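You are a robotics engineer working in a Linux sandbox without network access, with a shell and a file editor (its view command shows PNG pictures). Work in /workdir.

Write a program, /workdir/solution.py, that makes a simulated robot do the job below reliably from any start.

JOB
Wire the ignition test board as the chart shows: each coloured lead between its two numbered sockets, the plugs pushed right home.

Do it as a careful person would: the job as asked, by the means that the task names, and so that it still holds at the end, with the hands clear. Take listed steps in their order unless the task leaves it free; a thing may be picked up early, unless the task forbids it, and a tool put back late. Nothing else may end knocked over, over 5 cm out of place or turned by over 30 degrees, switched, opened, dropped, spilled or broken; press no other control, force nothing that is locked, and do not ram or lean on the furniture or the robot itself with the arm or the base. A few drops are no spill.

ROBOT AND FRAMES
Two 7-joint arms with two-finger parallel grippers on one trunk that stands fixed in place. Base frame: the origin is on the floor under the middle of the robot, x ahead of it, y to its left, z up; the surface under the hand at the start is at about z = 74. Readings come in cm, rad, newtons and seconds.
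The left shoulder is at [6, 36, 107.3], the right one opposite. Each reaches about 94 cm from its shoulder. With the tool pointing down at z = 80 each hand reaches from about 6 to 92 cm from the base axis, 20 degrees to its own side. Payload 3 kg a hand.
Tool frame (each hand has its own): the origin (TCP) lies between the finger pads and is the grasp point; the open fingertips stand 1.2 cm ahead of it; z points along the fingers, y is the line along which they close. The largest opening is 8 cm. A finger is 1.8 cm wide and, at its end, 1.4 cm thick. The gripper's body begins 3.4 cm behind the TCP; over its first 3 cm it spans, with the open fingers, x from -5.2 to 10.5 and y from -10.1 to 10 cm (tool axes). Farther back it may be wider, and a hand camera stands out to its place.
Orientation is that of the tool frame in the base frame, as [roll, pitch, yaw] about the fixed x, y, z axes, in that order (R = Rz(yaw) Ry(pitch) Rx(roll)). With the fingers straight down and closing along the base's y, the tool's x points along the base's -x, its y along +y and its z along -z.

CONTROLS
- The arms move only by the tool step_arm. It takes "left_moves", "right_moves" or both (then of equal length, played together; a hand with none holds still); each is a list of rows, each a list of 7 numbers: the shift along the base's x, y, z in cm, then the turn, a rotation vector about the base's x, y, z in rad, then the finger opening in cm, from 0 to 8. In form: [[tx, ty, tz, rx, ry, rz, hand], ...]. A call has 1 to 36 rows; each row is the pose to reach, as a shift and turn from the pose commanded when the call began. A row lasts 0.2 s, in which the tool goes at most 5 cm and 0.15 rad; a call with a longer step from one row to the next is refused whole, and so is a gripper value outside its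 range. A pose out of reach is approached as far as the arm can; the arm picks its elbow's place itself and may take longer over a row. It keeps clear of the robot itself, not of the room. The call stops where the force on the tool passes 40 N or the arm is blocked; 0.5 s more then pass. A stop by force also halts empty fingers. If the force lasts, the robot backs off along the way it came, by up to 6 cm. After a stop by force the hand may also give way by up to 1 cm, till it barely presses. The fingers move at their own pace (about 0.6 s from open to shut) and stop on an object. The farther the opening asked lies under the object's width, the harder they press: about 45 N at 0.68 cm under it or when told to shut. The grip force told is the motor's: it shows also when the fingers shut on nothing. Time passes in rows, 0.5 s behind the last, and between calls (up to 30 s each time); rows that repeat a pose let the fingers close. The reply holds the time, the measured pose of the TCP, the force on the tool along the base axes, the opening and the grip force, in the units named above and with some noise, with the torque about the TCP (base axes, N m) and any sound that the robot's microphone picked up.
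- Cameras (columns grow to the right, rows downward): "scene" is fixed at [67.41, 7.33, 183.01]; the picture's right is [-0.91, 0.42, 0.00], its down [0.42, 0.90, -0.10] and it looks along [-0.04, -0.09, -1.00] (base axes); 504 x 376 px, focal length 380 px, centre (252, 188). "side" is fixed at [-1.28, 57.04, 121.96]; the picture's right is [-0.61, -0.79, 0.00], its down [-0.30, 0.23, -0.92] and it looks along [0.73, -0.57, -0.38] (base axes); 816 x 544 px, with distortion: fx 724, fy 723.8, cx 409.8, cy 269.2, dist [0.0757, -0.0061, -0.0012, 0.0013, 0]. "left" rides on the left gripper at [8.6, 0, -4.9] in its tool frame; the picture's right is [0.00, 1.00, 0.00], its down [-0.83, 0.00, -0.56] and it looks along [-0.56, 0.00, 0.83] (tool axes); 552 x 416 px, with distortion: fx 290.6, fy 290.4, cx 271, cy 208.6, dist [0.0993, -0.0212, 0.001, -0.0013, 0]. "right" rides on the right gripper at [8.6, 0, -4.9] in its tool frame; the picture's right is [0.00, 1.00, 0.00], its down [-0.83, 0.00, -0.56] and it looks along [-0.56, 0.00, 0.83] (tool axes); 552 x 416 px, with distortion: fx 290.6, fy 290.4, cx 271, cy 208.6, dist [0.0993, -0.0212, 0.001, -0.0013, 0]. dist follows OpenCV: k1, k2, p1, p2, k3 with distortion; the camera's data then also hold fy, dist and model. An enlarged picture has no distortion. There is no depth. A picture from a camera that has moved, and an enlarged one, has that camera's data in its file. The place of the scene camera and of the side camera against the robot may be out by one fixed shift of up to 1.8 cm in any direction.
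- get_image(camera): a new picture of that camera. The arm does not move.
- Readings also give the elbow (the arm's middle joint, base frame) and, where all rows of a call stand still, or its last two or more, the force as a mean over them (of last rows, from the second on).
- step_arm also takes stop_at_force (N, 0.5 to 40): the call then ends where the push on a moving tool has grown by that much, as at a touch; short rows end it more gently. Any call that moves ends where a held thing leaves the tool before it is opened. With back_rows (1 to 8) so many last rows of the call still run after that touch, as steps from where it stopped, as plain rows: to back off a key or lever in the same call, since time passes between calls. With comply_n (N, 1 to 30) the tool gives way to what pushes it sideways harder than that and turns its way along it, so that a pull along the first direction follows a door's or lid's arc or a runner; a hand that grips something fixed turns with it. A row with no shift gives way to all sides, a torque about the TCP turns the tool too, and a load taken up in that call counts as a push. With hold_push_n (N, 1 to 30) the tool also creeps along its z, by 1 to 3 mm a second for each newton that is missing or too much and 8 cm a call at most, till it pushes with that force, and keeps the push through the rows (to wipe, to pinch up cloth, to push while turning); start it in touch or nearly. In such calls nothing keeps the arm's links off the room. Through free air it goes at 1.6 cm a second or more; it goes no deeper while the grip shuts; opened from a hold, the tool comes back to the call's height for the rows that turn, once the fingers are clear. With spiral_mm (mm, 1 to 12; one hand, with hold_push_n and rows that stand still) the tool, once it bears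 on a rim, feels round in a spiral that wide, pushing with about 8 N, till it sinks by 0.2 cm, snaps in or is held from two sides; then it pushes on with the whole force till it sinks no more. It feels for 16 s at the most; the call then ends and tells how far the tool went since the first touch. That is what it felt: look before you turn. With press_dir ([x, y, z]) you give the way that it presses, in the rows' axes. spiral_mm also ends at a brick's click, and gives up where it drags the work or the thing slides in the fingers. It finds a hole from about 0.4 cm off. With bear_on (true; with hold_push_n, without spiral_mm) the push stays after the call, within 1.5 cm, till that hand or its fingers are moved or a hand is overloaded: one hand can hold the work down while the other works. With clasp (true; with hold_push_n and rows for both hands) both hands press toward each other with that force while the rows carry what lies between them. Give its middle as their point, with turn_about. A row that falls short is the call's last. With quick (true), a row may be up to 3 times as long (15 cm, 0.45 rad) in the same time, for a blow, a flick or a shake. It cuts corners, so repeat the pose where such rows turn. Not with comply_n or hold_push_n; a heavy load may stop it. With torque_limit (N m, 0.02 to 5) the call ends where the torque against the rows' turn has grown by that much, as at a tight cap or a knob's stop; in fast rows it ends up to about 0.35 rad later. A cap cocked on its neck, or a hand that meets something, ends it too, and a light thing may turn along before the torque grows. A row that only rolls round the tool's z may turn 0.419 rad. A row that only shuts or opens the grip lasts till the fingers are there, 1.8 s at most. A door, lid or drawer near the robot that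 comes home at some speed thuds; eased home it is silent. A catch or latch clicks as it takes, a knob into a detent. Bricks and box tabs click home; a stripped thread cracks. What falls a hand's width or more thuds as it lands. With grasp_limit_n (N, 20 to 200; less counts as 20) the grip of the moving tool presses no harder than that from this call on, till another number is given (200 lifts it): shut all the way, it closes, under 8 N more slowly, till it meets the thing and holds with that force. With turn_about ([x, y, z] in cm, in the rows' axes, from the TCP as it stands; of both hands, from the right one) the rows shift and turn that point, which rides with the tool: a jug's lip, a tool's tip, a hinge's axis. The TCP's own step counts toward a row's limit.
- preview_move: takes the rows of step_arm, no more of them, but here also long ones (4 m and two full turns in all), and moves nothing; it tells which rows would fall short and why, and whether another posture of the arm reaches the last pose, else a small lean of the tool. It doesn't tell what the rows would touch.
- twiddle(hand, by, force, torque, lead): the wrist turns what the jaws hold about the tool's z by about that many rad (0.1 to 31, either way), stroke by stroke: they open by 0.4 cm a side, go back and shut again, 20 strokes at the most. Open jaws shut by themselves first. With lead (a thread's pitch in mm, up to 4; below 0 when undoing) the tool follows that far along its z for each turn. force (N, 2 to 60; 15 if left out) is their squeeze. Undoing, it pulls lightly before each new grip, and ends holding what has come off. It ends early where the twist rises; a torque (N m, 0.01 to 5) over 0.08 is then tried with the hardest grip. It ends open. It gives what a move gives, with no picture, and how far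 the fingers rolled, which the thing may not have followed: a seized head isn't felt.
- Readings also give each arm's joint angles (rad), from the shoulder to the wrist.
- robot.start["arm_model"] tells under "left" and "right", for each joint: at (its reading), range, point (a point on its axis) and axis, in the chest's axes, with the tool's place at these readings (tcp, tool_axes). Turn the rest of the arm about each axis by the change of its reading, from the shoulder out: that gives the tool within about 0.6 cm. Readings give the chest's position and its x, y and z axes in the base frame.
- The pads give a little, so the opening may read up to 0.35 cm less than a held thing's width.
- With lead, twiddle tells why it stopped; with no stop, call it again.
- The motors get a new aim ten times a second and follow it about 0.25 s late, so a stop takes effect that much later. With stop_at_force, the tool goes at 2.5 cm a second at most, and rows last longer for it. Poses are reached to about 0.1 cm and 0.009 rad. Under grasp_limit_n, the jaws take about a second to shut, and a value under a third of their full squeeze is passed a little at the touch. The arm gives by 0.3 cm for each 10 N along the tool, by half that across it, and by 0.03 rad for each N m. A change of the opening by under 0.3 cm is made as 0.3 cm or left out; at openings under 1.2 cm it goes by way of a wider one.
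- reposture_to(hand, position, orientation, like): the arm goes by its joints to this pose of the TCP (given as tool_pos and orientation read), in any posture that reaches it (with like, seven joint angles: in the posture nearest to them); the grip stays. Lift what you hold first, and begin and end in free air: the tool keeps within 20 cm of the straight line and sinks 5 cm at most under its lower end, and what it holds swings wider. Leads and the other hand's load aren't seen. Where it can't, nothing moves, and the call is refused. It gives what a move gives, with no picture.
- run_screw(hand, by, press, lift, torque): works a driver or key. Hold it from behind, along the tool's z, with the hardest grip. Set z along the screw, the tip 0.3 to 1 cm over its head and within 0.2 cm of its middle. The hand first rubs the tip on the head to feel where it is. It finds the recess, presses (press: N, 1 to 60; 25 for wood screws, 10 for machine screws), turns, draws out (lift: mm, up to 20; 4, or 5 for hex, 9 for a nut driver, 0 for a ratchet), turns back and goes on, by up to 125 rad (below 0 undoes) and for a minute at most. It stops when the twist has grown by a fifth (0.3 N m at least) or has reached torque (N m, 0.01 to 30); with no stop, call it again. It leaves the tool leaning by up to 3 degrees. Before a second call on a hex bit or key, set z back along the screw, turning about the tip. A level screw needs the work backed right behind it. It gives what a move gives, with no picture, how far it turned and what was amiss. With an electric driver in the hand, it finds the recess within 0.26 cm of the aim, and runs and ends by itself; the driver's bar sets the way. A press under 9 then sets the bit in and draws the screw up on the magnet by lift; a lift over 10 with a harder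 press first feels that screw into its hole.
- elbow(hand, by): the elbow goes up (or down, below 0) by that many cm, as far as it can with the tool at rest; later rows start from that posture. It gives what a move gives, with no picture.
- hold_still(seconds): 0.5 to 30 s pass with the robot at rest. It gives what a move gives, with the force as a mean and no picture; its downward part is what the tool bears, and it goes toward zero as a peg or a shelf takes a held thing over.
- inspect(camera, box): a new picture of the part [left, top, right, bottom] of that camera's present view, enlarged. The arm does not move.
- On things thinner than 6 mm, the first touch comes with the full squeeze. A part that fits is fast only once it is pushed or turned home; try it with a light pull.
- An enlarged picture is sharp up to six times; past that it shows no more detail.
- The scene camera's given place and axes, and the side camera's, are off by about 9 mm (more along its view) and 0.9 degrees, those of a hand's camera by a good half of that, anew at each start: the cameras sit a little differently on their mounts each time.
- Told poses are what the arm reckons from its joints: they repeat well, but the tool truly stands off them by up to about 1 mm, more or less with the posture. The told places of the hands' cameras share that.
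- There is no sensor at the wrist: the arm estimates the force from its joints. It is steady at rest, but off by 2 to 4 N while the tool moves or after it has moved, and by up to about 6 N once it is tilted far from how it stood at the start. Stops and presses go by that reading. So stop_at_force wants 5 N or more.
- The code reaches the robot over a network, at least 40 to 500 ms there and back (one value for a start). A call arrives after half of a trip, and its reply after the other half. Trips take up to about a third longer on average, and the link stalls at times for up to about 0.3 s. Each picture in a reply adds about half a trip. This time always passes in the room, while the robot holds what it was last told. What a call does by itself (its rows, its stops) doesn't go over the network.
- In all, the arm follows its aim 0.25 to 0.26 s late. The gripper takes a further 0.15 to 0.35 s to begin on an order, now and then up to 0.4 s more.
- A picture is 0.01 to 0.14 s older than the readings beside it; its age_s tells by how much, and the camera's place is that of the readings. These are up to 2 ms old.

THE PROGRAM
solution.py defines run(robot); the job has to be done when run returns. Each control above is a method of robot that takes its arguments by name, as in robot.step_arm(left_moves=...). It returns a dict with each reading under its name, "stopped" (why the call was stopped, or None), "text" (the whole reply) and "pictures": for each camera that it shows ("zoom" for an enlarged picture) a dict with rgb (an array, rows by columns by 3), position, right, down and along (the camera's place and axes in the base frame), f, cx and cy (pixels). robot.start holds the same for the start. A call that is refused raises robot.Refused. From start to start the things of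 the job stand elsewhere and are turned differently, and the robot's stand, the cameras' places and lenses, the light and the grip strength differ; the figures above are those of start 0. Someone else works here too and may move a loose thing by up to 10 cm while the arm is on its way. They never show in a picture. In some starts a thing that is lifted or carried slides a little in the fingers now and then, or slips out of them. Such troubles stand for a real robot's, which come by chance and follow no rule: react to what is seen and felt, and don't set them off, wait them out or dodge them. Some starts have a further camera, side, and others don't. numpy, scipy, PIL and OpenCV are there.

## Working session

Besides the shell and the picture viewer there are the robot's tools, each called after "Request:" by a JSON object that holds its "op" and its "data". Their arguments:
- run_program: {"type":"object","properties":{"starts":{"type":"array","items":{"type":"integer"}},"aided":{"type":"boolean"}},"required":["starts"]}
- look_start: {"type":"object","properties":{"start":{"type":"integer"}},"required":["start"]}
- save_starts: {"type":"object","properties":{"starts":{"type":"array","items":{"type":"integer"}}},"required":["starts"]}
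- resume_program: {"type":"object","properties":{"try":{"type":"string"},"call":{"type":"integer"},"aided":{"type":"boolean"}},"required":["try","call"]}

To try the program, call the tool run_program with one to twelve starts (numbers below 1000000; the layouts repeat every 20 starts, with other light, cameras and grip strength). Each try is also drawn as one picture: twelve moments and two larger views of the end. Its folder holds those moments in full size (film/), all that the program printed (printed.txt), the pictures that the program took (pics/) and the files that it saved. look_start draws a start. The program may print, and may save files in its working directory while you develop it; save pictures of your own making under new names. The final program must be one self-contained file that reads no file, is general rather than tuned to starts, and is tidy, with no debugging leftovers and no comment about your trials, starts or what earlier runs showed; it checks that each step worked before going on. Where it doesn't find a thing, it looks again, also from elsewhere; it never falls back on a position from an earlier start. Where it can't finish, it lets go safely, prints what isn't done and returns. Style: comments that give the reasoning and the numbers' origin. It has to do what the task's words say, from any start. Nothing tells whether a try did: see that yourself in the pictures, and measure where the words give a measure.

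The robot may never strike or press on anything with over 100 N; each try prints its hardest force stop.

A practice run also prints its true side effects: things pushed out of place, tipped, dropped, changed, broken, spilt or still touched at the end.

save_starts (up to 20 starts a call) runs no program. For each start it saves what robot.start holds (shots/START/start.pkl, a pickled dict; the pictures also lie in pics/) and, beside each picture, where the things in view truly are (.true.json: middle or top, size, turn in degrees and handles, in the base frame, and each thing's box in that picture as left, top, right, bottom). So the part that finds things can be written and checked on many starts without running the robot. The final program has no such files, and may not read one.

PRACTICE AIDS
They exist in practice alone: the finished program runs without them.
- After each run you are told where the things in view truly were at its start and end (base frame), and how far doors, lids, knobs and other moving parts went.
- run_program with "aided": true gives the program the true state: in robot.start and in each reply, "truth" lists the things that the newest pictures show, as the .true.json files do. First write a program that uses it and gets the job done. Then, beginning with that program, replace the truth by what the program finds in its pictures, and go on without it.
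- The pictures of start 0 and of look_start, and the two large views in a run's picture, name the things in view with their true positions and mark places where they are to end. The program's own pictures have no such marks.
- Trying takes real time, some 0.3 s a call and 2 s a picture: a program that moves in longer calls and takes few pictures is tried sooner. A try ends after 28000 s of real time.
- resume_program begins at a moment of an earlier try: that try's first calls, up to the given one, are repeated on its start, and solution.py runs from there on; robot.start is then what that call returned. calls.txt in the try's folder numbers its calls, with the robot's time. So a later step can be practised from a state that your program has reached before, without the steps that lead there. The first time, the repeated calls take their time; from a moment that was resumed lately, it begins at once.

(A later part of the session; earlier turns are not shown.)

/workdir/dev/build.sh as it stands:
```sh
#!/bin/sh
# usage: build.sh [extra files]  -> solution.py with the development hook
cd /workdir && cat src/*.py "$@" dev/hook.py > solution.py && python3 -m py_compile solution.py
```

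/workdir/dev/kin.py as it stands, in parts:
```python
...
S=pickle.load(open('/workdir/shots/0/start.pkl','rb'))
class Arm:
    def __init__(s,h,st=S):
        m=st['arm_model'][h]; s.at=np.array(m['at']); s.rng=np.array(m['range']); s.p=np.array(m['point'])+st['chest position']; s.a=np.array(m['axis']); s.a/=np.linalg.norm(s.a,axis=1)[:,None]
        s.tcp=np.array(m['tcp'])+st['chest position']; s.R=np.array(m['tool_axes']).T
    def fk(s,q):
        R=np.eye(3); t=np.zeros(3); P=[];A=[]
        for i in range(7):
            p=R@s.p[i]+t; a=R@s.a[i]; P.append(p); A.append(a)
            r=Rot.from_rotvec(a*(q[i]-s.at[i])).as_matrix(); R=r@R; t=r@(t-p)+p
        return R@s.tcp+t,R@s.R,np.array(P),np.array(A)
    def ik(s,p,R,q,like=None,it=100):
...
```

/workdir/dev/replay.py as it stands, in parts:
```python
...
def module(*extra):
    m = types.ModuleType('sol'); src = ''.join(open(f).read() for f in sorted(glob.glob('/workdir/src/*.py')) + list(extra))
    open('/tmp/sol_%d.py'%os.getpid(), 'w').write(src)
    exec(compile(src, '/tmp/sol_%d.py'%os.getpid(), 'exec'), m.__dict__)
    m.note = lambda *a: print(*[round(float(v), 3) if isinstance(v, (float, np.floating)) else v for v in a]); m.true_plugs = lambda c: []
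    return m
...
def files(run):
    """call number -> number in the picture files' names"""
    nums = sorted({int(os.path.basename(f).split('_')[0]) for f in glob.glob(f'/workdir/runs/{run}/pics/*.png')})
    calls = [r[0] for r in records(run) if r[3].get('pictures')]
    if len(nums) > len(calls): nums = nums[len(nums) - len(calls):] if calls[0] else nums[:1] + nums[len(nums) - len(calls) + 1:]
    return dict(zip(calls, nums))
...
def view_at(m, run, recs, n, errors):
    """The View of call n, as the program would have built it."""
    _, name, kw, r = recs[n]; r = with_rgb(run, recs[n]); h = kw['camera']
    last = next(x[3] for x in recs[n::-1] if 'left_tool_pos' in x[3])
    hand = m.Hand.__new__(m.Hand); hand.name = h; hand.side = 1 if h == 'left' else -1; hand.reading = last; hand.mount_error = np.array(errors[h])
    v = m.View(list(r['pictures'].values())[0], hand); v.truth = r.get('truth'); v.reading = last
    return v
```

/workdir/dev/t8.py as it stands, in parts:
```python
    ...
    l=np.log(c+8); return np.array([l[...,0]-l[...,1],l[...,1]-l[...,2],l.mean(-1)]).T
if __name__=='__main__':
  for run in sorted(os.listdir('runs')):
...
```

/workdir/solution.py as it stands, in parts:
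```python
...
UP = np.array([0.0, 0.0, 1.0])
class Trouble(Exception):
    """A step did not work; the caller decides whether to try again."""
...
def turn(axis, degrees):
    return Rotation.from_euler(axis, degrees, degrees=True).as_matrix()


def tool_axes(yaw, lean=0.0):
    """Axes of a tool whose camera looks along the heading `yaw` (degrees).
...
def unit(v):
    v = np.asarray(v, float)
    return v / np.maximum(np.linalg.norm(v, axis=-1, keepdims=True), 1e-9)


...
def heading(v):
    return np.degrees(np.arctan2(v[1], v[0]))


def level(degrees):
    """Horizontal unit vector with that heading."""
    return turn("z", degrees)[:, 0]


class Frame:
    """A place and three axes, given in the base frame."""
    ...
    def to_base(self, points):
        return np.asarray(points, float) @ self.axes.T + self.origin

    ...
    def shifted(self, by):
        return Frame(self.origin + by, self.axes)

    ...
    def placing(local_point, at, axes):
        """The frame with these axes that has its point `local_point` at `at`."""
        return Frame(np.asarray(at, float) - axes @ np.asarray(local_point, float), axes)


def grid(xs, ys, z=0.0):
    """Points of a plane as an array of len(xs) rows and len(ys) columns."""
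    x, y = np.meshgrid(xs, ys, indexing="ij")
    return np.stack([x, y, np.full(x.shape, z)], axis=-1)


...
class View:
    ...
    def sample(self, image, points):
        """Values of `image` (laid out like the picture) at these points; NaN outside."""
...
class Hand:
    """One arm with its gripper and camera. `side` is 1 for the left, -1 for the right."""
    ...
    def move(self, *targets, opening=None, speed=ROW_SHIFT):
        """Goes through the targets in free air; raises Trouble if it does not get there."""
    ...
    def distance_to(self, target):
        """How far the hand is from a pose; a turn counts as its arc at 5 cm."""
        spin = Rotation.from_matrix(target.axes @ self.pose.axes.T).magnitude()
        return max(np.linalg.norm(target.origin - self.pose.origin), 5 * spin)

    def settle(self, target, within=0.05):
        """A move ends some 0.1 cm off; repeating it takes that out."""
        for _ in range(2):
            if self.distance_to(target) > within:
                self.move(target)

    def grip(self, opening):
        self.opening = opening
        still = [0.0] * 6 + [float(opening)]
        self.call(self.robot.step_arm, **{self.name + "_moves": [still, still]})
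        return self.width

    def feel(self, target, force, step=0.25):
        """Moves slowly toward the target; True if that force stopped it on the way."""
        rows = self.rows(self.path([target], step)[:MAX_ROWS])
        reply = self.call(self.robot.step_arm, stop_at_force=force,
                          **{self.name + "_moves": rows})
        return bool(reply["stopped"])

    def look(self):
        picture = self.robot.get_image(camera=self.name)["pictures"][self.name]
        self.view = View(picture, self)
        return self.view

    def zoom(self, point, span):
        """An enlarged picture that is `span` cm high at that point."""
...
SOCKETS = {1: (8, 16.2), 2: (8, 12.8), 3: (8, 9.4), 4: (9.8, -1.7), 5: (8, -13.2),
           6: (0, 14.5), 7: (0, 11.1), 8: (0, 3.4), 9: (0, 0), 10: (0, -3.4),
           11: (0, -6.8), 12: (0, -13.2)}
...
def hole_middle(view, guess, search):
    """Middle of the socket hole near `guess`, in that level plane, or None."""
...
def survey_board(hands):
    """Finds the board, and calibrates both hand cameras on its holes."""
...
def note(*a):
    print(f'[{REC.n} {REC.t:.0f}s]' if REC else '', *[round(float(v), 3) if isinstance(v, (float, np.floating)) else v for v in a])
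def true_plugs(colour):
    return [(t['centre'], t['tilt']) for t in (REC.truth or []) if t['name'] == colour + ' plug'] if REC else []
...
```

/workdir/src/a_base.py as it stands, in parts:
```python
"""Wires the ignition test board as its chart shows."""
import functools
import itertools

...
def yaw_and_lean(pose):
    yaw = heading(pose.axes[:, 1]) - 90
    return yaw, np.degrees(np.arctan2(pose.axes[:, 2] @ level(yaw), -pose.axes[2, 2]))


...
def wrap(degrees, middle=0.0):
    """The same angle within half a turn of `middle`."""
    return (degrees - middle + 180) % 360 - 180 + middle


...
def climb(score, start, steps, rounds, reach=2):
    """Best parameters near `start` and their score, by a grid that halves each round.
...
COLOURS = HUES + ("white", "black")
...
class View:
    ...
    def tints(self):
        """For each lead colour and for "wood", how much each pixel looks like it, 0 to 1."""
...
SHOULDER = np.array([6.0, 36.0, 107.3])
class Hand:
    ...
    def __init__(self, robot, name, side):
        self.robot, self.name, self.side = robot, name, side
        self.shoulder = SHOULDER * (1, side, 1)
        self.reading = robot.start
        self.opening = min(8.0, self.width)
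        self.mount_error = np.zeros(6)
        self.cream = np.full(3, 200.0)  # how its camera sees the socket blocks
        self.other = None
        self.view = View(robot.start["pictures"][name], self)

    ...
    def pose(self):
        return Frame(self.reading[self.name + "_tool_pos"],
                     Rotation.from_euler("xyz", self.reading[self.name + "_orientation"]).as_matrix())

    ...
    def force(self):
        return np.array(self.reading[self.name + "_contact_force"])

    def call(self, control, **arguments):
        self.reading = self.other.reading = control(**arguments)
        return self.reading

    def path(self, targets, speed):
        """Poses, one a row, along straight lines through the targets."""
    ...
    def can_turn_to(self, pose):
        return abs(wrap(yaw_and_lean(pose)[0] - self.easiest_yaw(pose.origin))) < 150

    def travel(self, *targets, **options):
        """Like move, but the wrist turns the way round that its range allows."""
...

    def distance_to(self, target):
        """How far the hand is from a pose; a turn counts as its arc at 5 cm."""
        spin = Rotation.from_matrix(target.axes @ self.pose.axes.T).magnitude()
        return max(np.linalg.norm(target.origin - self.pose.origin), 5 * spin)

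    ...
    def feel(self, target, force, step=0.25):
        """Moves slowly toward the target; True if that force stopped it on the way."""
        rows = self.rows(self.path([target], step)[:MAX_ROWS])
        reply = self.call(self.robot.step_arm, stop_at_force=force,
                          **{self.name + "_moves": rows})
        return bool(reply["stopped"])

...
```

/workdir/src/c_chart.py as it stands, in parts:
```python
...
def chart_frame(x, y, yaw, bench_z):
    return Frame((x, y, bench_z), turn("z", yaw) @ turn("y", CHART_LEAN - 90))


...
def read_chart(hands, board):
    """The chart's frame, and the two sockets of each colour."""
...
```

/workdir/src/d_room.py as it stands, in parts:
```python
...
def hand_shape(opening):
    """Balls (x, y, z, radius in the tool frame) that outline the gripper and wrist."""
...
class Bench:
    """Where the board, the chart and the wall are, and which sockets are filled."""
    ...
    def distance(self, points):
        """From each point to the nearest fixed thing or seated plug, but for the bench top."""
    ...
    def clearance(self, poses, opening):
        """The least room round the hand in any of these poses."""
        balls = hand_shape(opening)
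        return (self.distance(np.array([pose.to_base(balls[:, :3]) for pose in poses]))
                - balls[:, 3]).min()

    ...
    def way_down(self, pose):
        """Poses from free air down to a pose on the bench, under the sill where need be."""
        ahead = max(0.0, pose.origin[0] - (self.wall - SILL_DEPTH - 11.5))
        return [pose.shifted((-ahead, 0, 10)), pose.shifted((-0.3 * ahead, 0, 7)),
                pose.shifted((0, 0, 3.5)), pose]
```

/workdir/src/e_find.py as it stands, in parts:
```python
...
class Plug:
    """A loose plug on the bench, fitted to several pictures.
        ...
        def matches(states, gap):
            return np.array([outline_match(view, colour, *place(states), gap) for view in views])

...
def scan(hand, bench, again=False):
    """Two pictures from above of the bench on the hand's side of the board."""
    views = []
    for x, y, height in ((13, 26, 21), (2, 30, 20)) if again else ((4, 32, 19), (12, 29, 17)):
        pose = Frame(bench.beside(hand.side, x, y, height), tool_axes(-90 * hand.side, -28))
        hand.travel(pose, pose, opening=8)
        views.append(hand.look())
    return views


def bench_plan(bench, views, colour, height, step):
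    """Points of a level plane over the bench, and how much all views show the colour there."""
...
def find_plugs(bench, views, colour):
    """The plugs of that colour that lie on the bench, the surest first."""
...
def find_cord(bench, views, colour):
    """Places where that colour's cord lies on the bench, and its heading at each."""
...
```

```bash
cd /workdir && cat > src/f_pick.py <<'EOF'

# ---------------------------------------------------------------- picking up

CRUISE = 19.0       # height over the bench at which the fingers pass over arching cords
CARRY = 3.0         # cm a row with a lead in the hand; faster would whip its far end about
ROOM = 0.5          # cm that the hand keeps from fixed things


def holds_plug(hand):
    return 0.9 < hand.width < 1.3   # the body reads 1.1, the pin 0.43 and the cord 0.22


def clutter(bench, views, pose, opening, inner):
    """How much is seen on the wood where the fingers land and close, from 0 to 1.

    The strip within `inner` of the middle belongs to what is to be gripped.
    """
    across = np.arange(inner, opening / 2 + 1.7, 0.15)
    patch = grid(np.arange(-0.9, 1, 0.3), np.concatenate([across, -across]))
    points = patch @ turn("z", yaw_and_lean(pose)[0]).T + (*pose.origin[:2], bench.z + 0.3)
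    # What hangs in the air covers different spots in different views, and drops out.
    wood = np.max(np.nan_to_num([view.sample(view.tints["wood"], points) for view in views]), axis=0)
    return 1 - wood.mean()


def plug_grasp(hand, bench, views, plug):
    """Cost, pose and opening of the best grasp from above, or None.

    The camera is on the cord's side, so that the other hand can get at the pin. The
    fingers may come down askew: closing, they swing the plug into line.
    """
    options = []
    for skew in (0, 10, -10, 20, -20, 30, -30):
        opening = 2.3 + 0.03 * abs(skew)
        # The tips stop 0.1 cm over the wood and so reach well below the plug's axis.
        middle = plug.centre - 0.15 * plug.axis
        pose = Frame((*middle[:2], bench.z + 1.3), tool_axes(plug.state[2] + skew))
        room = bench.clearance(bench.way_down(pose), opening)
        if room > ROOM and hand.can_turn_to(pose):
            cost = (clutter(bench, views, pose, opening, 0.9 + 0.012 * abs(skew))
                    + abs(skew) / 250 + 0.05 * max(0, 2 - room))
            options.append((cost, pose, opening))
    return min(options, key=lambda option: option[0], default=None)


def reach_down(hand, bench, pose, opening):
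    """Brings the open fingers to just above a pose on the bench."""
    way = bench.way_down(pose)
    hand.travel(way[0].shifted((CRUISE + bench.z - way[0].origin[2]) * UP), *way[:-1], way[-2],
                opening=opening)


def close_at(hand, pose):
    """The last bit down, feeling for anything under the fingers, and the grip."""
    hand.move(pose.shifted(1.6 * UP))
    if hand.feel(pose, 14, step=0.5) and hand.pose.origin[2] > pose.origin[2] + 0.55:
        raise Trouble("something is under the fingers")
    hand.grip(0)


def pick_plug(hand, bench, views, colour, plug):
    _, pose, opening = plug_grasp(hand, bench, views, plug)
    reach_down(hand, bench, pose, opening + 1.5)
    # The close look sharpens the fit, and shows whether the plug is still there.
    views = views + [hand.look()]
    plug = Plug(bench, views, colour, plug.state, (0.1, 0.1, 3, 8, 0.15))
    note("close", plug.state, plug.matches, plug.centre, true_plugs(colour))
    grasp = plug_grasp(hand, bench, views, plug)
    if plug.matches[-1] < 0.5 or grasp is None:
        raise Trouble(f"the {colour} plug is not where it was seen")
    cost, pose, opening = grasp
    hand.travel(pose.shifted(3.5 * UP), opening=opening)
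    close_at(hand, pose)
    note("picked", cost, hand.width, hand.pose.origin, hand.force)
    if not holds_plug(hand):
        raise Trouble(f"the fingers missed the {colour} plug")
    hand.travel(*bench.way_down(pose)[-2::-1], speed=CARRY)


def cord_grasp(hand, bench, views, colour, plugs):
    """Pose for taking a loose lead by its cord as near the middle as can be, or None."""
    def from_the_ends(place):  # with one plug in sight, the middle is some 17 cm from it
        if not plugs:
            return abs(place[1] - bench.board.origin[1])
        return min(17.0, *(np.linalg.norm(place - plug.centre) for plug in plugs))

    options = []
    for place, yaw in find_cord(bench, views, colour)[::3]:
        # A cord has no front and back, and bends into line. Leaning gets under the wall.
        for skew, lean in itertools.product((0, 20, -20, 40, -40), (0, 20)):
            # Leaning, the pad's lower corner is 0.24 cm farther down and 0.43 cm back.
            way = wrap(2 * (yaw + skew)) / 2
            pose = Frame(place + (1.1 + 0.012 * lean) * UP + 0.02 * lean * level(way),
                         tool_axes(way, lean))
            options.append((abs(skew) / 20 + lean / 10 - from_the_ends(place), pose))
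    best = (np.inf, None)
    for cost, pose in sorted(options, key=lambda option: option[0]):
        if cost > best[0]:
            break
        if bench.clearance([pose], 3.0) > ROOM and bench.clearance(bench.way_down(pose), 3.0) > ROOM:
            best = min(best, (cost + 25 * clutter(bench, views, pose, 3.0, 1.1), pose),
                       key=lambda option: option[0])
    return best[1]


def lay_out(hand, bench, views, colour, plugs):
    """Takes a lead that lies badly by its cord and lays it out in the open.

    It hangs free first, so its plugs land side by side and fall toward the board.
    """
    pose = cord_grasp(hand, bench, views, colour, plugs)
    if pose is None:
        raise Trouble(f"the {colour} lead cannot be got at")
    reach_down(hand, bench, pose, 3.0)
    close_at(hand, pose)
    note("cord", pose.origin, yaw_and_lean(pose), hand.width, hand.force)
    if not 0.1 < hand.width < 0.6:
        raise Trouble(f"the fingers missed the {colour} cord")
    # Half a lead is 23 cm long. Once the plugs touch, the hand comes down on an arc.
    high, *arc = (Frame(bench.beside(hand.side, 9, y, height), tool_axes(0))
                  for y, height in ((26, 27), (26, 23), (33, 19), (40, 11), (44, 1.8)))
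    hand.travel(*bench.way_down(pose)[-2::-1], high, *[high] * 4, speed=CARRY)
    hand.move(*arc, speed=1.5)
    hand.grip(3.0)
    hand.move(hand.pose.shifted(12 * UP))
EOF
cat > src/g_turn.py <<'EOF'

# ---------------------------------------------------------------- turning the plug

# A plug comes off the bench crosswise in the fingers, and the hand is too bulky to
# push it in that way. So the other hand holds it by the pin while the first takes it
# again from behind. The two pairs of pads close at right angles to each other, which
# puts the plug in line with the fingers however it lay or slid before.
TIP_CROSSWISE = np.array([-TIP - 0.15, 0, 0.7])
SLANT = 12          # degrees toward the camera, so that the body does not hide the pin
TIP_AHEAD = turn("y", SLANT) @ (0, 0, 2.7) + (0, 0, 0.25)


def waiting_pose(helper, bench):
    """The helper's fingers point across the bench and close vertically."""
    axes = tool_axes(90 * helper.side, -90) @ turn("z", 90 * helper.side)
    return Frame((42, bench.beside(helper.side, 0, 34, 0)[1], bench.z + 30), axes)


def meeting_place(hand, bench, anchors):
    """Where the pin's tip is handed over: above bare bench if the cord is long enough."""
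    board_y = bench.board.origin[1]
    outward = min([25] + [(anchor[1] - board_y) * hand.side + 13 for anchor in anchors])
    place = bench.beside(hand.side, 9, outward, 22)
    # The helper's wrist is 21 cm behind its fingers and reaches 69 cm with ease.
    _, y, z = place - (0, 21 * hand.side, 0) - hand.other.shoulder
    place[0] = min(place[0], SHOULDER[0] + np.sqrt(max(69 ** 2 - y * y - z * z, 34 ** 2)))
    return place


def take_pin(helper, tip, inward):
    """The helper grips the pin; its width tells if it came too far or not far enough."""
    axes = helper.pose.axes
    back = 0.45     # leaves its fingertips 0.15 cm short of the body
    for _ in range(4):
        pose = Frame(tip + back * inward, axes)
        helper.move(pose, pose, opening=3.6, speed=1.5)
        width = helper.grip(0)
        note("pin", width, helper.force, helper.other.force, helper.other.width)
        if 0.33 < width < 0.6:
            return
        helper.grip(3.6)
        back += 0.35 if width >= 0.6 else -0.5
        if back < -0.1:     # any nearer, and the hands would meet
            break
    raise Trouble("the other hand did not get the pin")


def turn_plug(hand, bench, anchors):
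    """Takes the plug again so that it points along the fingers."""
    helper, side = hand.other, hand.side
    tip, inward = meeting_place(hand, bench, anchors), np.array([0.0, -side, 0.0])
    waiting = waiting_pose(helper, bench)
    offering = Frame.placing(TIP_CROSSWISE, tip, tool_axes(-90 * side))
    hand.travel(offering, offering, speed=CARRY)
    if not holds_plug(hand):
        raise Trouble("the plug slipped out")
    near = Frame(tip + 3.5 * inward, waiting.axes)
    above = near.shifted(5 * inward + 7 * UP)
    helper.move(above, near, opening=3.6)
    note("meet", tip); helper.zoom(tip - 2 * inward, 7); note(true_plugs(COLOUR))
    try:
        take_pin(helper, tip, inward)
        hand.grip(3.0)
        # Up and out, half a roll to bring the camera on top, and in from behind.
        out = tip - 6 * inward + 5 * UP
        behind = Frame.placing(TIP_AHEAD, tip, tool_axes(90 * side, SLANT - 90))
        hand.move(offering.shifted(2.5 * UP),
                  *[Frame(out, tool_axes(-90 * side, 45) @ turn("z", -roll * side))
                    for roll in (0, 90, 180)], opening=5.0)
        hand.look(); note("flipped", true_plugs(COLOUR), tip - 2.25 * inward)
        hand.move(Frame(tip - 3.4 * inward + 0.6 * UP, tool_axes(90 * side, -60)), behind, behind)
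        hand.grip(0)
        note("regripped", hand.width, hand.force, helper.force, hand.distance_to(behind))
        if not holds_plug(hand):
            raise Trouble("the plug could not be taken from behind")
    finally:
        helper.grip(3.6)
        helper.move(near)
        helper.zoom(tip - 2 * inward, 7); note("after", true_plugs(COLOUR)); hand.zoom(tip - 1.2 * inward, 4)
        helper.move(above, waiting)
EOF
cat > src/h_insert.py <<'EOF'

# ---------------------------------------------------------------- plugging in

ASIDE = 0.8     # cm beside the hole where the pin first touches down


def socket_approaches(hand, bench, socket):
    """Tool axes with which the hand can fill a socket and see its hole, the best first."""
    hole, options = bench.hole(socket), []
    for yaw in range(-180, 180, 10):
        axes = tool_axes(yaw, SLANT)
        home = Frame.placing(TIP_AHEAD, hole - PIN_LENGTH * UP, axes)
        beside = Frame.placing(TIP_AHEAD, touch_place(bench, socket, axes), axes)
        room = bench.clearance([home, beside, home.shifted(8 * UP)], 1.9)
        sight = np.linspace(hole, beside.to_base((8.6, 0, -4.9)), 20)[3:]
        room = min(room, bench.distance(sight).min())
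        if room > 0.2 and hand.can_turn_to(home):
            # The cord leaves on the side away from the camera; outward suits it best.
            options.append((abs(wrap(yaw - 45 * hand.side)) / 90 - min(room, 0.9), yaw))
    note("yaws", socket, [(round(c, 2), y) for c, y in sorted(options)[:3]])
    return [tool_axes(yaw, SLANT) for _, yaw in sorted(options)]


def touch_place(bench, socket, axes):
    """Beside the hole as the camera sees it, and away from the printed number."""
    return bench.hole(socket) + np.copysign(ASIDE, axes[:, 1] @ bench.board.axes[:, 0]) * axes[:, 1]


def standing_outline():
    """Points on the outline of a plug's front end, with the outward normal and a weight.

    A point is (along the axis from the tip, sideways, toward the camera) and a normal
    is (sideways, down the picture).
    """
    arc = np.radians(np.linspace(-60, 60, 7))
    points = [((0, 0.16 * np.sin(a), 0.16 * np.cos(a)), (0.5 * np.sin(a), np.cos(a)), 1.5) for a in arc]
    points += [((PIN_LENGTH, 0.57 * np.sin(a), 0.57 * np.cos(a)), (0.5 * np.sin(a), np.cos(a)), 1)
               for a in np.radians(np.linspace(-70, 70, 11))]
    for side in (-1, 1):
        points += [((t, side * 0.25, 0), (side, 0), 1) for t in (0.25, 0.35, 0.45, 0.55)]
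        points += [((t, side * BODY_RADIUS, 0), (side, 0), 1) for t in (1.0, 1.15, 1.3, 1.45)]
    places, normals, weights = (np.array(column, float) for column in zip(*points))
    return places, unit(normals), weights / weights.sum()


def find_tip(view, expected):
    """Where the held plug's tip stands on the block, its tilt, and how sure that is."""
    image = np.log(cv2.GaussianBlur(view.rgb, (0, 0), 1.5) + 20)
    places, normals, weights = standing_outline()
    toward = level(heading(view.camera.origin - expected))
    sideways = np.cross(UP, toward)
    down = np.cross(unit(expected - view.camera.origin), sideways)
    normals = normals @ np.array([sideways, -down if down[2] > 0 else down])

    def score(trials, gap):
        tilt = np.radians(trials[:, 2:])
        axis, front = np.cos(tilt) * UP - np.sin(tilt) * toward, np.cos(tilt) * toward + np.sin(tilt) * UP
        basis = np.stack([axis, np.broadcast_to(sideways, axis.shape), front], axis=1)
        points = (expected + trials[:, :2] @ np.array([toward, sideways]))[:, None] + places @ basis
        step = view.sample(image, points + gap * normals) - view.sample(image, points - gap * normals)
        step = np.linalg.norm(np.nan_to_num(step), axis=-1)
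        return step / (step + 0.25) @ weights - 0.002 * abs(trials[:, 2])

    best, _ = climb(lambda trials: score(trials, 0.035), (0, 0, 0), (0.08, 0.03, 2.5), 1, reach=14)
    best, sure = climb(lambda trials: score(trials, 0.02), best, (0.04, 0.015, 1.5), 3)
    return expected + best[:2] @ np.array([toward, sideways]), best[2], sure


def insert(hand, bench, socket):
    """Feels the block, looks how the pin stands to the hole, and pushes it home."""
    hole = bench.hole(socket)
    axes = socket_approaches(hand, bench, socket)[0]

    def at(place):
        return Frame.placing(TIP_AHEAD, place, axes)

    beside = touch_place(bench, socket, axes)
    hand.travel(at(beside + 13 * UP), at(beside + 0.9 * UP), at(beside + 0.9 * UP), speed=CARRY)
    hand.zoom(hole + 0.9 * UP, 4); note("hover", true_plugs(COLOUR))
    for attempt in range(3):
        if not holds_plug(hand):
            raise Trouble("the plug slipped out")
        if not hand.feel(at(beside - 0.9 * UP), 6, step=0.2):
            raise Trouble("the pin did not meet the block")
        note("touch", hand.pose.to_base(TIP_AHEAD) - hole, hand.force)
        hand.zoom((hole + beside) / 2 + 0.7 * UP, 3.6)
        hand.move(hand.pose.shifted(-0.1 * UP), hand.pose.shifted(-0.1 * UP))
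        note("press", hand.pose.to_base(TIP_AHEAD) - hole, hand.force)
        view = hand.zoom((hole + beside) / 2 + 0.7 * UP, 3.6)
        touching = hand.pose
        seen = hole_middle(view, hole, 0.5)
        tip, tilt, sure = find_tip(view, touching.to_base(TIP_AHEAD) * (1, 1, 0) + hole[2] * UP)
        note("tip", None if seen is None else seen - hole, (tip - touching.to_base(TIP_AHEAD)) @ turn("z", yaw_and_lean(touching)[0]), tilt, sure, true_plugs(COLOUR))
        if seen is None:
            seen = hole
        over = Frame(touching.origin + seen - tip, axes)
        hand.move(touching.shifted(0.45 * UP), over.shifted(0.4 * UP), over.shifted(0.4 * UP))
        hand.settle(over.shifted(0.4 * UP))
        note("over", hand.pose.origin - over.origin)
        stopped = hand.feel(over.shifted(-1.3 * UP), 7, step=0.2)
        depth = over.origin[2] - hand.pose.origin[2]
        note("poke", stopped, hand.pose.origin - over.origin, hand.force, "snap" in hand.reading["text"])
        hand.zoom((hole + beside) / 2 + 0.7 * UP, 3.6)
        if depth > 0.15:
            stopped = hand.feel(Frame((*hand.pose.origin[:2], over.origin[2] - 2.0), axes), 28, step=0.25)
            depth = over.origin[2] - hand.pose.origin[2]
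            note("push", stopped, hand.pose.origin - over.origin, hand.force, "snap" in hand.reading["text"])
            hand.zoom((hole + beside) / 2 + 0.7 * UP, 3.6); note(true_plugs(COLOUR), hole)
            if depth > 0.72:
                bench.seated[socket] = (hand, hand.pose)
                hand.grip(1.9)
                hand.move(hand.pose.shifted(6 * UP), hand.pose.shifted(16 * UP), speed=CARRY)
                return
        hand.move(over.shifted(0.6 * UP), at(beside + 0.6 * UP), at(beside + 0.6 * UP))
    raise Trouble(f"the pin did not find socket {socket}")
EOF
cat > dev/x2.py <<'EOF'

def run(robot):
    global COLOUR
    import pickle
    hands = [Hand(robot, "left", 1), Hand(robot, "right", -1)]
    hands[0].other, hands[1].other = hands[1], hands[0]
    for hand in hands:
        hand.move(hand.pose.shifted((-5, 0, 0)), hand.home())
    board = survey_board(hands)
    chart, wiring = read_chart(hands, board)
    note(wiring)
    pickle.dump((board.origin, board.axes, {h.name: h.mount_error for h in hands}, {h.name: h.cream for h in hands}, chart.origin, chart.axes), open('cal.pkl', 'wb'))
    bench = Bench(board, chart)
    k = int(_os.getcwd().split('start')[-1]) // 20
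    COLOUR = colour = COLOURS[k % 6]
    hand = hands[0] if colour in ('red', 'blue', 'white') else hands[1]
    hand.other.move(waiting_pose(hand.other, bench))
    sockets = sorted(wiring[colour], key=lambda s: -hand.side * SOCKETS[s][1])
    for attempt in range(4):
        free = [s for s in sockets if s not in bench.seated]
        views = scan(hand, bench)
        if not free:
            note('end', true_plugs(colour)); break
        plugs = find_plugs(bench, views, colour)
        grasps = [(plug_grasp(hand, bench, views, p), p) for p in plugs]
        grasps = sorted([(g[0], i, p) for i, (g, p) in enumerate(grasps) if g])
        if len(grasps) < len(free):
            if len(free) == 1: note('stuck'); break
            lay_out(hand, bench, views, colour, plugs); continue
        pick_plug(hand, bench, views, colour, grasps[0][2])
        turn_plug(hand, bench, [bench.hole(s) for s in sockets if s in bench.seated])
        insert(hand, bench, free[0])
        note('joints', hand.reading['left_joint angles'], hand.reading['right_joint angles'])
EOF
sh dev/build.sh dev/x2.py && wc -l solution.py
```

```text
1212 solution.py
```

```bash
cd /workdir && wc -l src/*.py && cat > dev/mock.py <<'EOF'
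import sys; sys.path.insert(0,'dev')
from replay import *
from kin import *
from scipy.spatial import cKDTree
import traceback
class Mock:
    class Refused(Exception): pass
    def __init__(s,m):
        s.m=m; s.arms={h:Arm(h) for h in('left','right')}; s.q={h:a.at.copy() for h,a in s.arms.items()}; s.w={'left':8.,'right':8.}; s.t=0; s.bench=None; s.log={}
        s.pose={h:a.fk(s.q[h])[:2] for h,a in s.arms.items()}; s.start=s.reply(); s.start['pictures']={h:s.pic(h) for h in s.arms}; s.start['arm_model']=S['arm_model']; s.shut=lambda h:1.1; s.contact=lambda *a:None
    def pic(s,h):
        p,R=s.pose[h]; return dict(rgb=np.zeros((416,552,3),np.uint8)+100,position=p+R@[8.6,0,-4.9],right=R@[0,1,0],down=R@[-.83,0,-.56],along=R@[-.56,0,.83],f=290,cx=271,cy=208)
    def reply(s,stopped=None,text=''):
        r={'stopped':stopped,'text':text,'t':s.t}
        for h in s.arms:
            p,R=s.pose[h]; r[h+'_tool_pos']=list(p); r[h+'_orientation']=list(Rot.from_matrix(R).as_euler('xyz')); r[h+'_width']=s.w[h]; r[h+'_contact_force']=[0,0,0]; r[h+'_joint angles']=list(s.q[h])
        return r
    def get_image(s,camera): s.t+=.3; return {'pictures':{camera:s.pic(camera)}}
    def inspect(s,camera,box): s.t+=.3; return {'pictures':{'zoom':s.pic(camera)}}
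    def hold_still(s,seconds): s.t+=seconds; return s.reply()
    def rec(s,k,v,info=''):
        f=[x.name for x in traceback.extract_stack() if '/tmp/sol' in x.filename and x.name not in('move','call','travel','feel','grip','settle')]; k=(k,f[-1] if f else '?')
        if k not in s.log or v<s.log[k][0]: s.log[k]=(round(float(v),2),info)
    def step_arm(s,**kw):
        h='left' if 'left_moves' in kw else 'right'; rows=kw[h+'_moves']; assert 1<=len(rows)<=36; p0,R0=s.pose[h]; a=s.arms[h]; s.t+=.8; o='left' if h=='right' else 'right'
        for r in rows:
            p=p0+r[:3]; R=Rot.from_rotvec(r[3:6]).as_matrix()@R0; pl,Rl=s.pose[h]; sp=Rot.from_matrix(Rl.T@R).as_rotvec()
            assert np.linalg.norm(p-pl)<5 and (np.linalg.norm(sp)<.15 or (np.linalg.norm(sp[:2])<1e-3 and abs(sp[2])<.419)),(p-pl,sp)
            s.q[h],e=a.ik(p,R,s.q[h],it=12); s.pose[h]=(p,R); s.t+=.2; s.w[h]=r[6] if r[6]>0 else s.shut(h)
            mg=np.minimum(s.q[h]-a.rng[:,0],a.rng[:,1]-s.q[h]); s.rec('joint',mg.min(),f'{h} j{mg.argmin()+1} {p.round(0)}')
            if e>.01: s.rec('ik',-e,f'{h} {p.round(0)}')
            if s.bench:
                m=s.m; s.rec('room',s.bench.clearance([m.Frame(p,R)],round(s.w[h],1)),f'{h} {p.round(1)}')
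                if np.linalg.norm(p-s.pose[o][0])<45:
                    A,B=m.hand_shape(round(s.w[h],1)),m.hand_shape(round(s.w[o],1)); pa=m.Frame(p,R).to_base(A[:,:3]); pb=m.Frame(*s.pose[o]).to_base(B[:,:3])
                    s.rec('hands',(np.linalg.norm(pa[:,None]-pb,axis=-1)-A[:,3:]-B[:,3]).min(),f'{h} {p.round(1)}')
            if 'stop_at_force' in kw and s.contact(h,kw,p,R): return s.reply('force')
        return s.reply()
def setup(m,bx,by,yaw=0):
    r=Mock(m); hands=[m.Hand(r,'left',1),m.Hand(r,'right',-1)]; hands[0].other,hands[1].other=hands[1],hands[0]
    board=m.Frame((bx,by,78),m.turn('z',yaw)); bench=m.Bench(board,m.chart_frame(bx+21,by+1,0,74)); 
    for h in hands: h.move(h.pose.shifted((-5,0,0)),h.home())
    r.bench=bench; return r,hands,bench
if __name__=='__main__':
  m=module(); m.note=lambda *a: print(*a) if a[0] in sys.argv[1:] else None; m.COLOUR='red'
  for bx,by in((32,-14),(55.5,-5),(41,8)):
    r,hands,bench=setup(m,bx,by)
    W={'red':[1,8],'blue':[2,9],'white':[6,3],'yellow':[5,7],'green':[12,10],'black':[11,4]}
    m.hole_middle=lambda v,h,s:h; m.find_tip=lambda v,e:(e,0,1)
    for k,(c,socks) in enumerate(W.items()):
        hand=hands[k//3]
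        if k%3==0: hand.move(hand.home()); hand.other.move(hand.other.home(),m.waiting_pose(hand.other,bench))
        for j,sk in enumerate(socks):
            r.shut=lambda h: 1.1 if h==hand.name else .43
            views=m.scan(hand,bench)
            class P: pass
            p=P(); p.centre=bench.beside(hand.side,[0,14,18][k%3]+4*j,28,.6); yw=-90*hand.side+[20,-20][j]; p.axis=m.level(yw); p.state=[0,0,yw]; p.matches=[1]
            m.Plug=lambda *a:p
            r.contact=lambda *a:None
            m.pick_plug(hand,bench,views,c,p); m.turn_plug(hand,bench,[bench.hole(s) for s in socks if s in bench.seated])
            r.contact=lambda h,kw,pp,R: (pp+R@m.TIP_AHEAD)[2]<(78.01 if kw['stop_at_force']==6 else 77.1)
            m.insert(hand,bench,sk)
        print(c,round(r.t),r.q['left'].round(1),r.q['right'].round(1))
    for k,v in sorted(r.log.items()):
        if v[0]<{'joint':.2,'room':1.5,'hands':4,'ik':1}[k[0]]: print('  ',k,v)
EOF
python3 dev/mock.py yaws 2>&1 | tail -90
```

```text
  357 src/a_base.py
  166 src/b_survey.py
   88 src/c_chart.py
   88 src/d_room.py
  129 src/e_find.py
  125 src/f_pick.py
   80 src/g_turn.py
  115 src/h_insert.py
 1148 total
yaws 1 [(np.float64(-0.63), 40), (np.float64(-0.63), 50), (np.float64(-0.52), 30)]
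yaws 8 [(np.float64(-0.63), 40), (np.float64(-0.52), 30), (np.float64(-0.41), 20)]
red 124 [ 1.2  0.1 -0.1  2.2 -0.3  0.9  2. ] [ 0.2  0.5 -1.1  2.2  1.   2.3 -1.3]
yaws 2 [(np.float64(-0.46), 40), (np.float64(-0.26), 50), (np.float64(0.14), 10)]
yaws 9 [(np.float64(-0.46), 40), (np.float64(0.04), 110), (np.float64(0.14), 10)]
blue 241 [ 1.8  0.3 -0.7  2.1 -0.   0.9  1.9] [ 1.3 -0.4 -2.1  2.3  0.8  1.8 -0.9]
yaws 6 [(np.float64(-0.63), 40), (np.float64(-0.63), 50), (np.float64(-0.52), 30)]
Traceback (most recent call last):
  File "/workdir/dev/mock.py", line 60, in <module>
    m.pick_plug(hand,bench,views,c,p); m.turn_plug(hand,bench,[bench.hole(s) for s in socks if s in bench.seated])
    ~~~~~~~~~~~^^^^^^^^^^^^^^^^^^^^^^
  File "/tmp/sol_3391.py", line 890, in pick_plug
    _, pose, opening = plug_grasp(hand, bench, views, plug)
    ^^^^^^^^^^^^^^^^
TypeError: cannot unpack non-iterable NoneType object
```

```bash
cd /workdir && python3 - <<'EOF'
s=open('src/a_base.py').read()
s=s.replace('''    def distance_to(self, target):''','''    def restore_posture(self, place_name):
        """The elbow wanders from move to move; back to how it first stood at this place."""
        joints = self.reading[self.name + "_joint angles"]
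        first = self.postures.setdefault(place_name, list(joints))
        note("posture", self.name, place_name, np.subtract(joints, first).round(2))
        if np.abs(np.subtract(joints, first)).max() > 0.3:
            with contextlib.suppress(self.robot.Refused):
                self.call(self.robot.reposture_to, hand=self.name, like=first,
                          position=list(self.reading[self.name + "_tool_pos"]),
                          orientation=list(self.reading[self.name + "_orientation"]))
                note("restored", np.subtract(self.reading[self.name + "_joint angles"], first).round(2), self.pose.origin)

    def distance_to(self, target):''')
s=s.replace('''        self.other = None
''','''        self.postures = {}
        self.other = None
''')
s=s.replace('import functools\n','import contextlib\nimport functools\n')
open('src/a_base.py','w').write(s)
s=open('src/e_find.py').read()
s=s.replace('''        views.append(hand.look())
    return views
''','''        views.append(hand.look())
        if len(views) == 1 and not again:
            hand.restore_posture("scan")
    return views
''')
open('src/e_find.py','w').write(s)
s=open('src/g_turn.py').read()
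s=s.replace('''    helper.move(above, near, opening=3.6)
''','''    helper.restore_posture("waiting")
    helper.move(above, near, opening=3.6)
''')
open('src/g_turn.py','w').write(s)
s=open('dev/mock.py').read()
s=s.replace('''    def hold_still''','''    def reposture_to(s,hand,position,orientation,like):
        s.q[hand],e=s.arms[hand].ik(*s.pose[hand],like,np.array(like)); s.t+=3; return s.reply()
    def hold_still''').replace('[0,14,18][k%3]','[0,12,7][k%3]')
open('dev/mock.py','w').write(s)
EOF
python3 dev/mock.py 2>&1 | tail -90
```

```text
red 124 [ 1.2  0.1 -0.1  2.2 -0.3  0.9  2. ] [ 0.2  0.5 -1.1  2.2  1.   2.3 -1.3]
blue 244 [ 1.2  0.2 -0.1  2.1 -0.2  0.9  2. ] [ 1.3 -0.4 -2.1  2.3  0.8  1.8 -0.9]
white 369 [ 1.   0.1 -0.1  2.2 -0.3  0.9  2. ] [ 0.2  0.5 -1.1  2.2  1.   2.3 -1.3]
yellow 499 [ 1.3 -1.6 -1.7  2.8 -0.2  0.6  0. ] [ 2.6  1.5 -1.8  2.5  1.2  1.5  1. ]
green 628 [ 1.3 -1.6 -1.7  2.8 -0.2  0.6  0. ] [ 2.7  1.6 -1.8  2.8  1.2  1.5  0.7]
black 758 [ 1.3 -1.7 -1.7  2.8 -0.3  0.6  0.1] [ 2.4  1.1 -1.8  2.7  1.2  1.  -0.3]
   ('hands', 'take_pin') (0.64, 'left [ 41.  -33.3  96. ]')
   ('hands', 'turn_plug') (0.87, 'left [41.  13.4 96.7]')
   ('ik', 'insert') (-0.11, 'right [ 32. -27.  91.]')
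   ('ik', 'scan') (-0.03, 'right [ 32. -28.  96.]')
   ('ik', 'take_pin') (-1.05, 'left [ 41. -39.  96.]')
   ('ik', 'turn_plug') (-1.05, 'left [ 41. -39.  96.]')
   ('joint', 'close_at') (0.15, 'right j4 [ 32. -42.  77.]')
   ('joint', 'insert') (0.0, 'left j7 [40.  2. 80.]')
   ('joint', 'pick_plug') (0.0, 'right j4 [ 32. -42.  85.]')
   ('joint', 'reach_down') (0.0, 'right j4 [ 32. -42.  89.]')
   ('joint', 'scan') (0.0, 'right j4 [ 32. -28.  96.]')
   ('joint', 'take_pin') (0.0, 'left j1 [ 41. -37.  96.]')
   ('joint', 'turn_plug') (0.0, 'left j1 [ 41. -26. 103.]')
   ('room', 'insert') (-1.41, 'right [ 41.4 -25.8  95. ]')
red 125 [ 0.6  0.3  0.1  1.9 -0.3  0.9  1.6] [ 0.4  0.2 -1.   2.4  1.1  2.  -1.1]
blue 246 [ 0.7  0.4 -0.   1.8 -0.3  0.9  1.8] [ 0.4  0.2 -1.1  2.4  1.1  2.  -1.1]
white 363 [ 0.5  0.4  0.1  1.8 -0.3  1.   1.8] [ 0.5  0.2 -1.1  2.4  1.1  2.1 -1.1]
yellow 490 [ 1.1 -1.3 -1.6  2.7  0.3  0.9 -0.3] [ 0.9  0.4 -0.1  1.8 -0.2  1.   1.7]
green 614 [ 1.1 -1.3 -1.6  2.7  0.3  0.9 -0.3] [ 0.5  0.2  0.1  2.1 -0.3  0.8  1.6]
black 741 [ 1.1 -1.3 -1.6  2.7  0.3  0.9 -0.4] [ 0.6  0.4 -0.1  1.9 -0.1  0.7  0.6]
   ('hands', 'take_pin') (0.64, 'left [ 61.2 -24.4  96. ]')
   ('hands', 'turn_plug') (0.87, 'left [64.4 22.4 96.7]')
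   ('ik', 'take_pin') (-0.62, 'left [ 57. -30.  96.]')
   ('ik', 'turn_plug') (-0.6, 'left [ 57. -30.  96.]')
   ('joint', 'take_pin') (0.0, 'left j1 [ 57. -28.  96.]')
   ('joint', 'turn_plug') (0.0, 'left j1 [ 56. -17. 103.]')
   ('room', 'insert') (-0.04, 'right [ 63.2 -16.8  95. ]')
red 127 [ 0.6 -0.2  0.1  2.6 -0.3  0.7  1.6] [ 0.6 -0.1 -0.9  2.7  1.2  1.6 -1. ]
blue 247 [ 0.8 -0.1 -0.1  2.5 -0.3  0.8  1.8] [ 0.7 -0.2 -1.   2.7  1.2  1.6 -1. ]
white 367 [ 0.9 -0.1 -0.4  2.5 -0.4  0.7  1.8] [ 0.7 -0.2 -1.   2.7  1.2  1.6 -1. ]
yellow 490 [ 1.  -1.2 -1.6  2.5  0.3  1.3 -0.4] [ 1.2  0.5 -0.2  1.7 -0.1  1.   1.8]
green 613 [ 1.  -1.3 -1.6  2.5  0.2  1.3 -0.3] [ 0.9  0.1 -0.   2.2 -0.3  0.9  2. ]
black 734 [ 1.  -1.2 -1.6  2.5  0.3  1.3 -0.4] [ 0.8  0.3 -0.   2.1 -0.2  0.7  1. ]
   ('hands', 'take_pin') (0.64, 'left [ 50.  -11.4  96. ]')
   ('hands', 'turn_plug') (0.87, 'left [50.  35.4 96.7]')
   ('ik', 'insert') (-0.01, 'right [42.  5. 82.]')
   ('ik', 'take_pin') (-0.06, 'left [ 50. -17.  96.]')
   ('ik', 'turn_plug') (-0.05, 'left [ 50. -17.  96.]')
   ('joint', 'insert') (0.0, 'right j7 [42.  5. 84.]')
   ('joint', 'pick_plug') (0.15, 'left j4 [41. 36. 85.]')
   ('joint', 'reach_down') (0.15, 'left j4 [41. 36. 85.]')
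   ('joint', 'take_pin') (0.0, 'left j2 [ 50. -15.  96.]')
   ('joint', 'turn_plug') (0.0, 'left j2 [ 50. -14.  96.]')
   ('room', 'insert') (-1.41, 'right [50.4 -3.8 95. ]')
```

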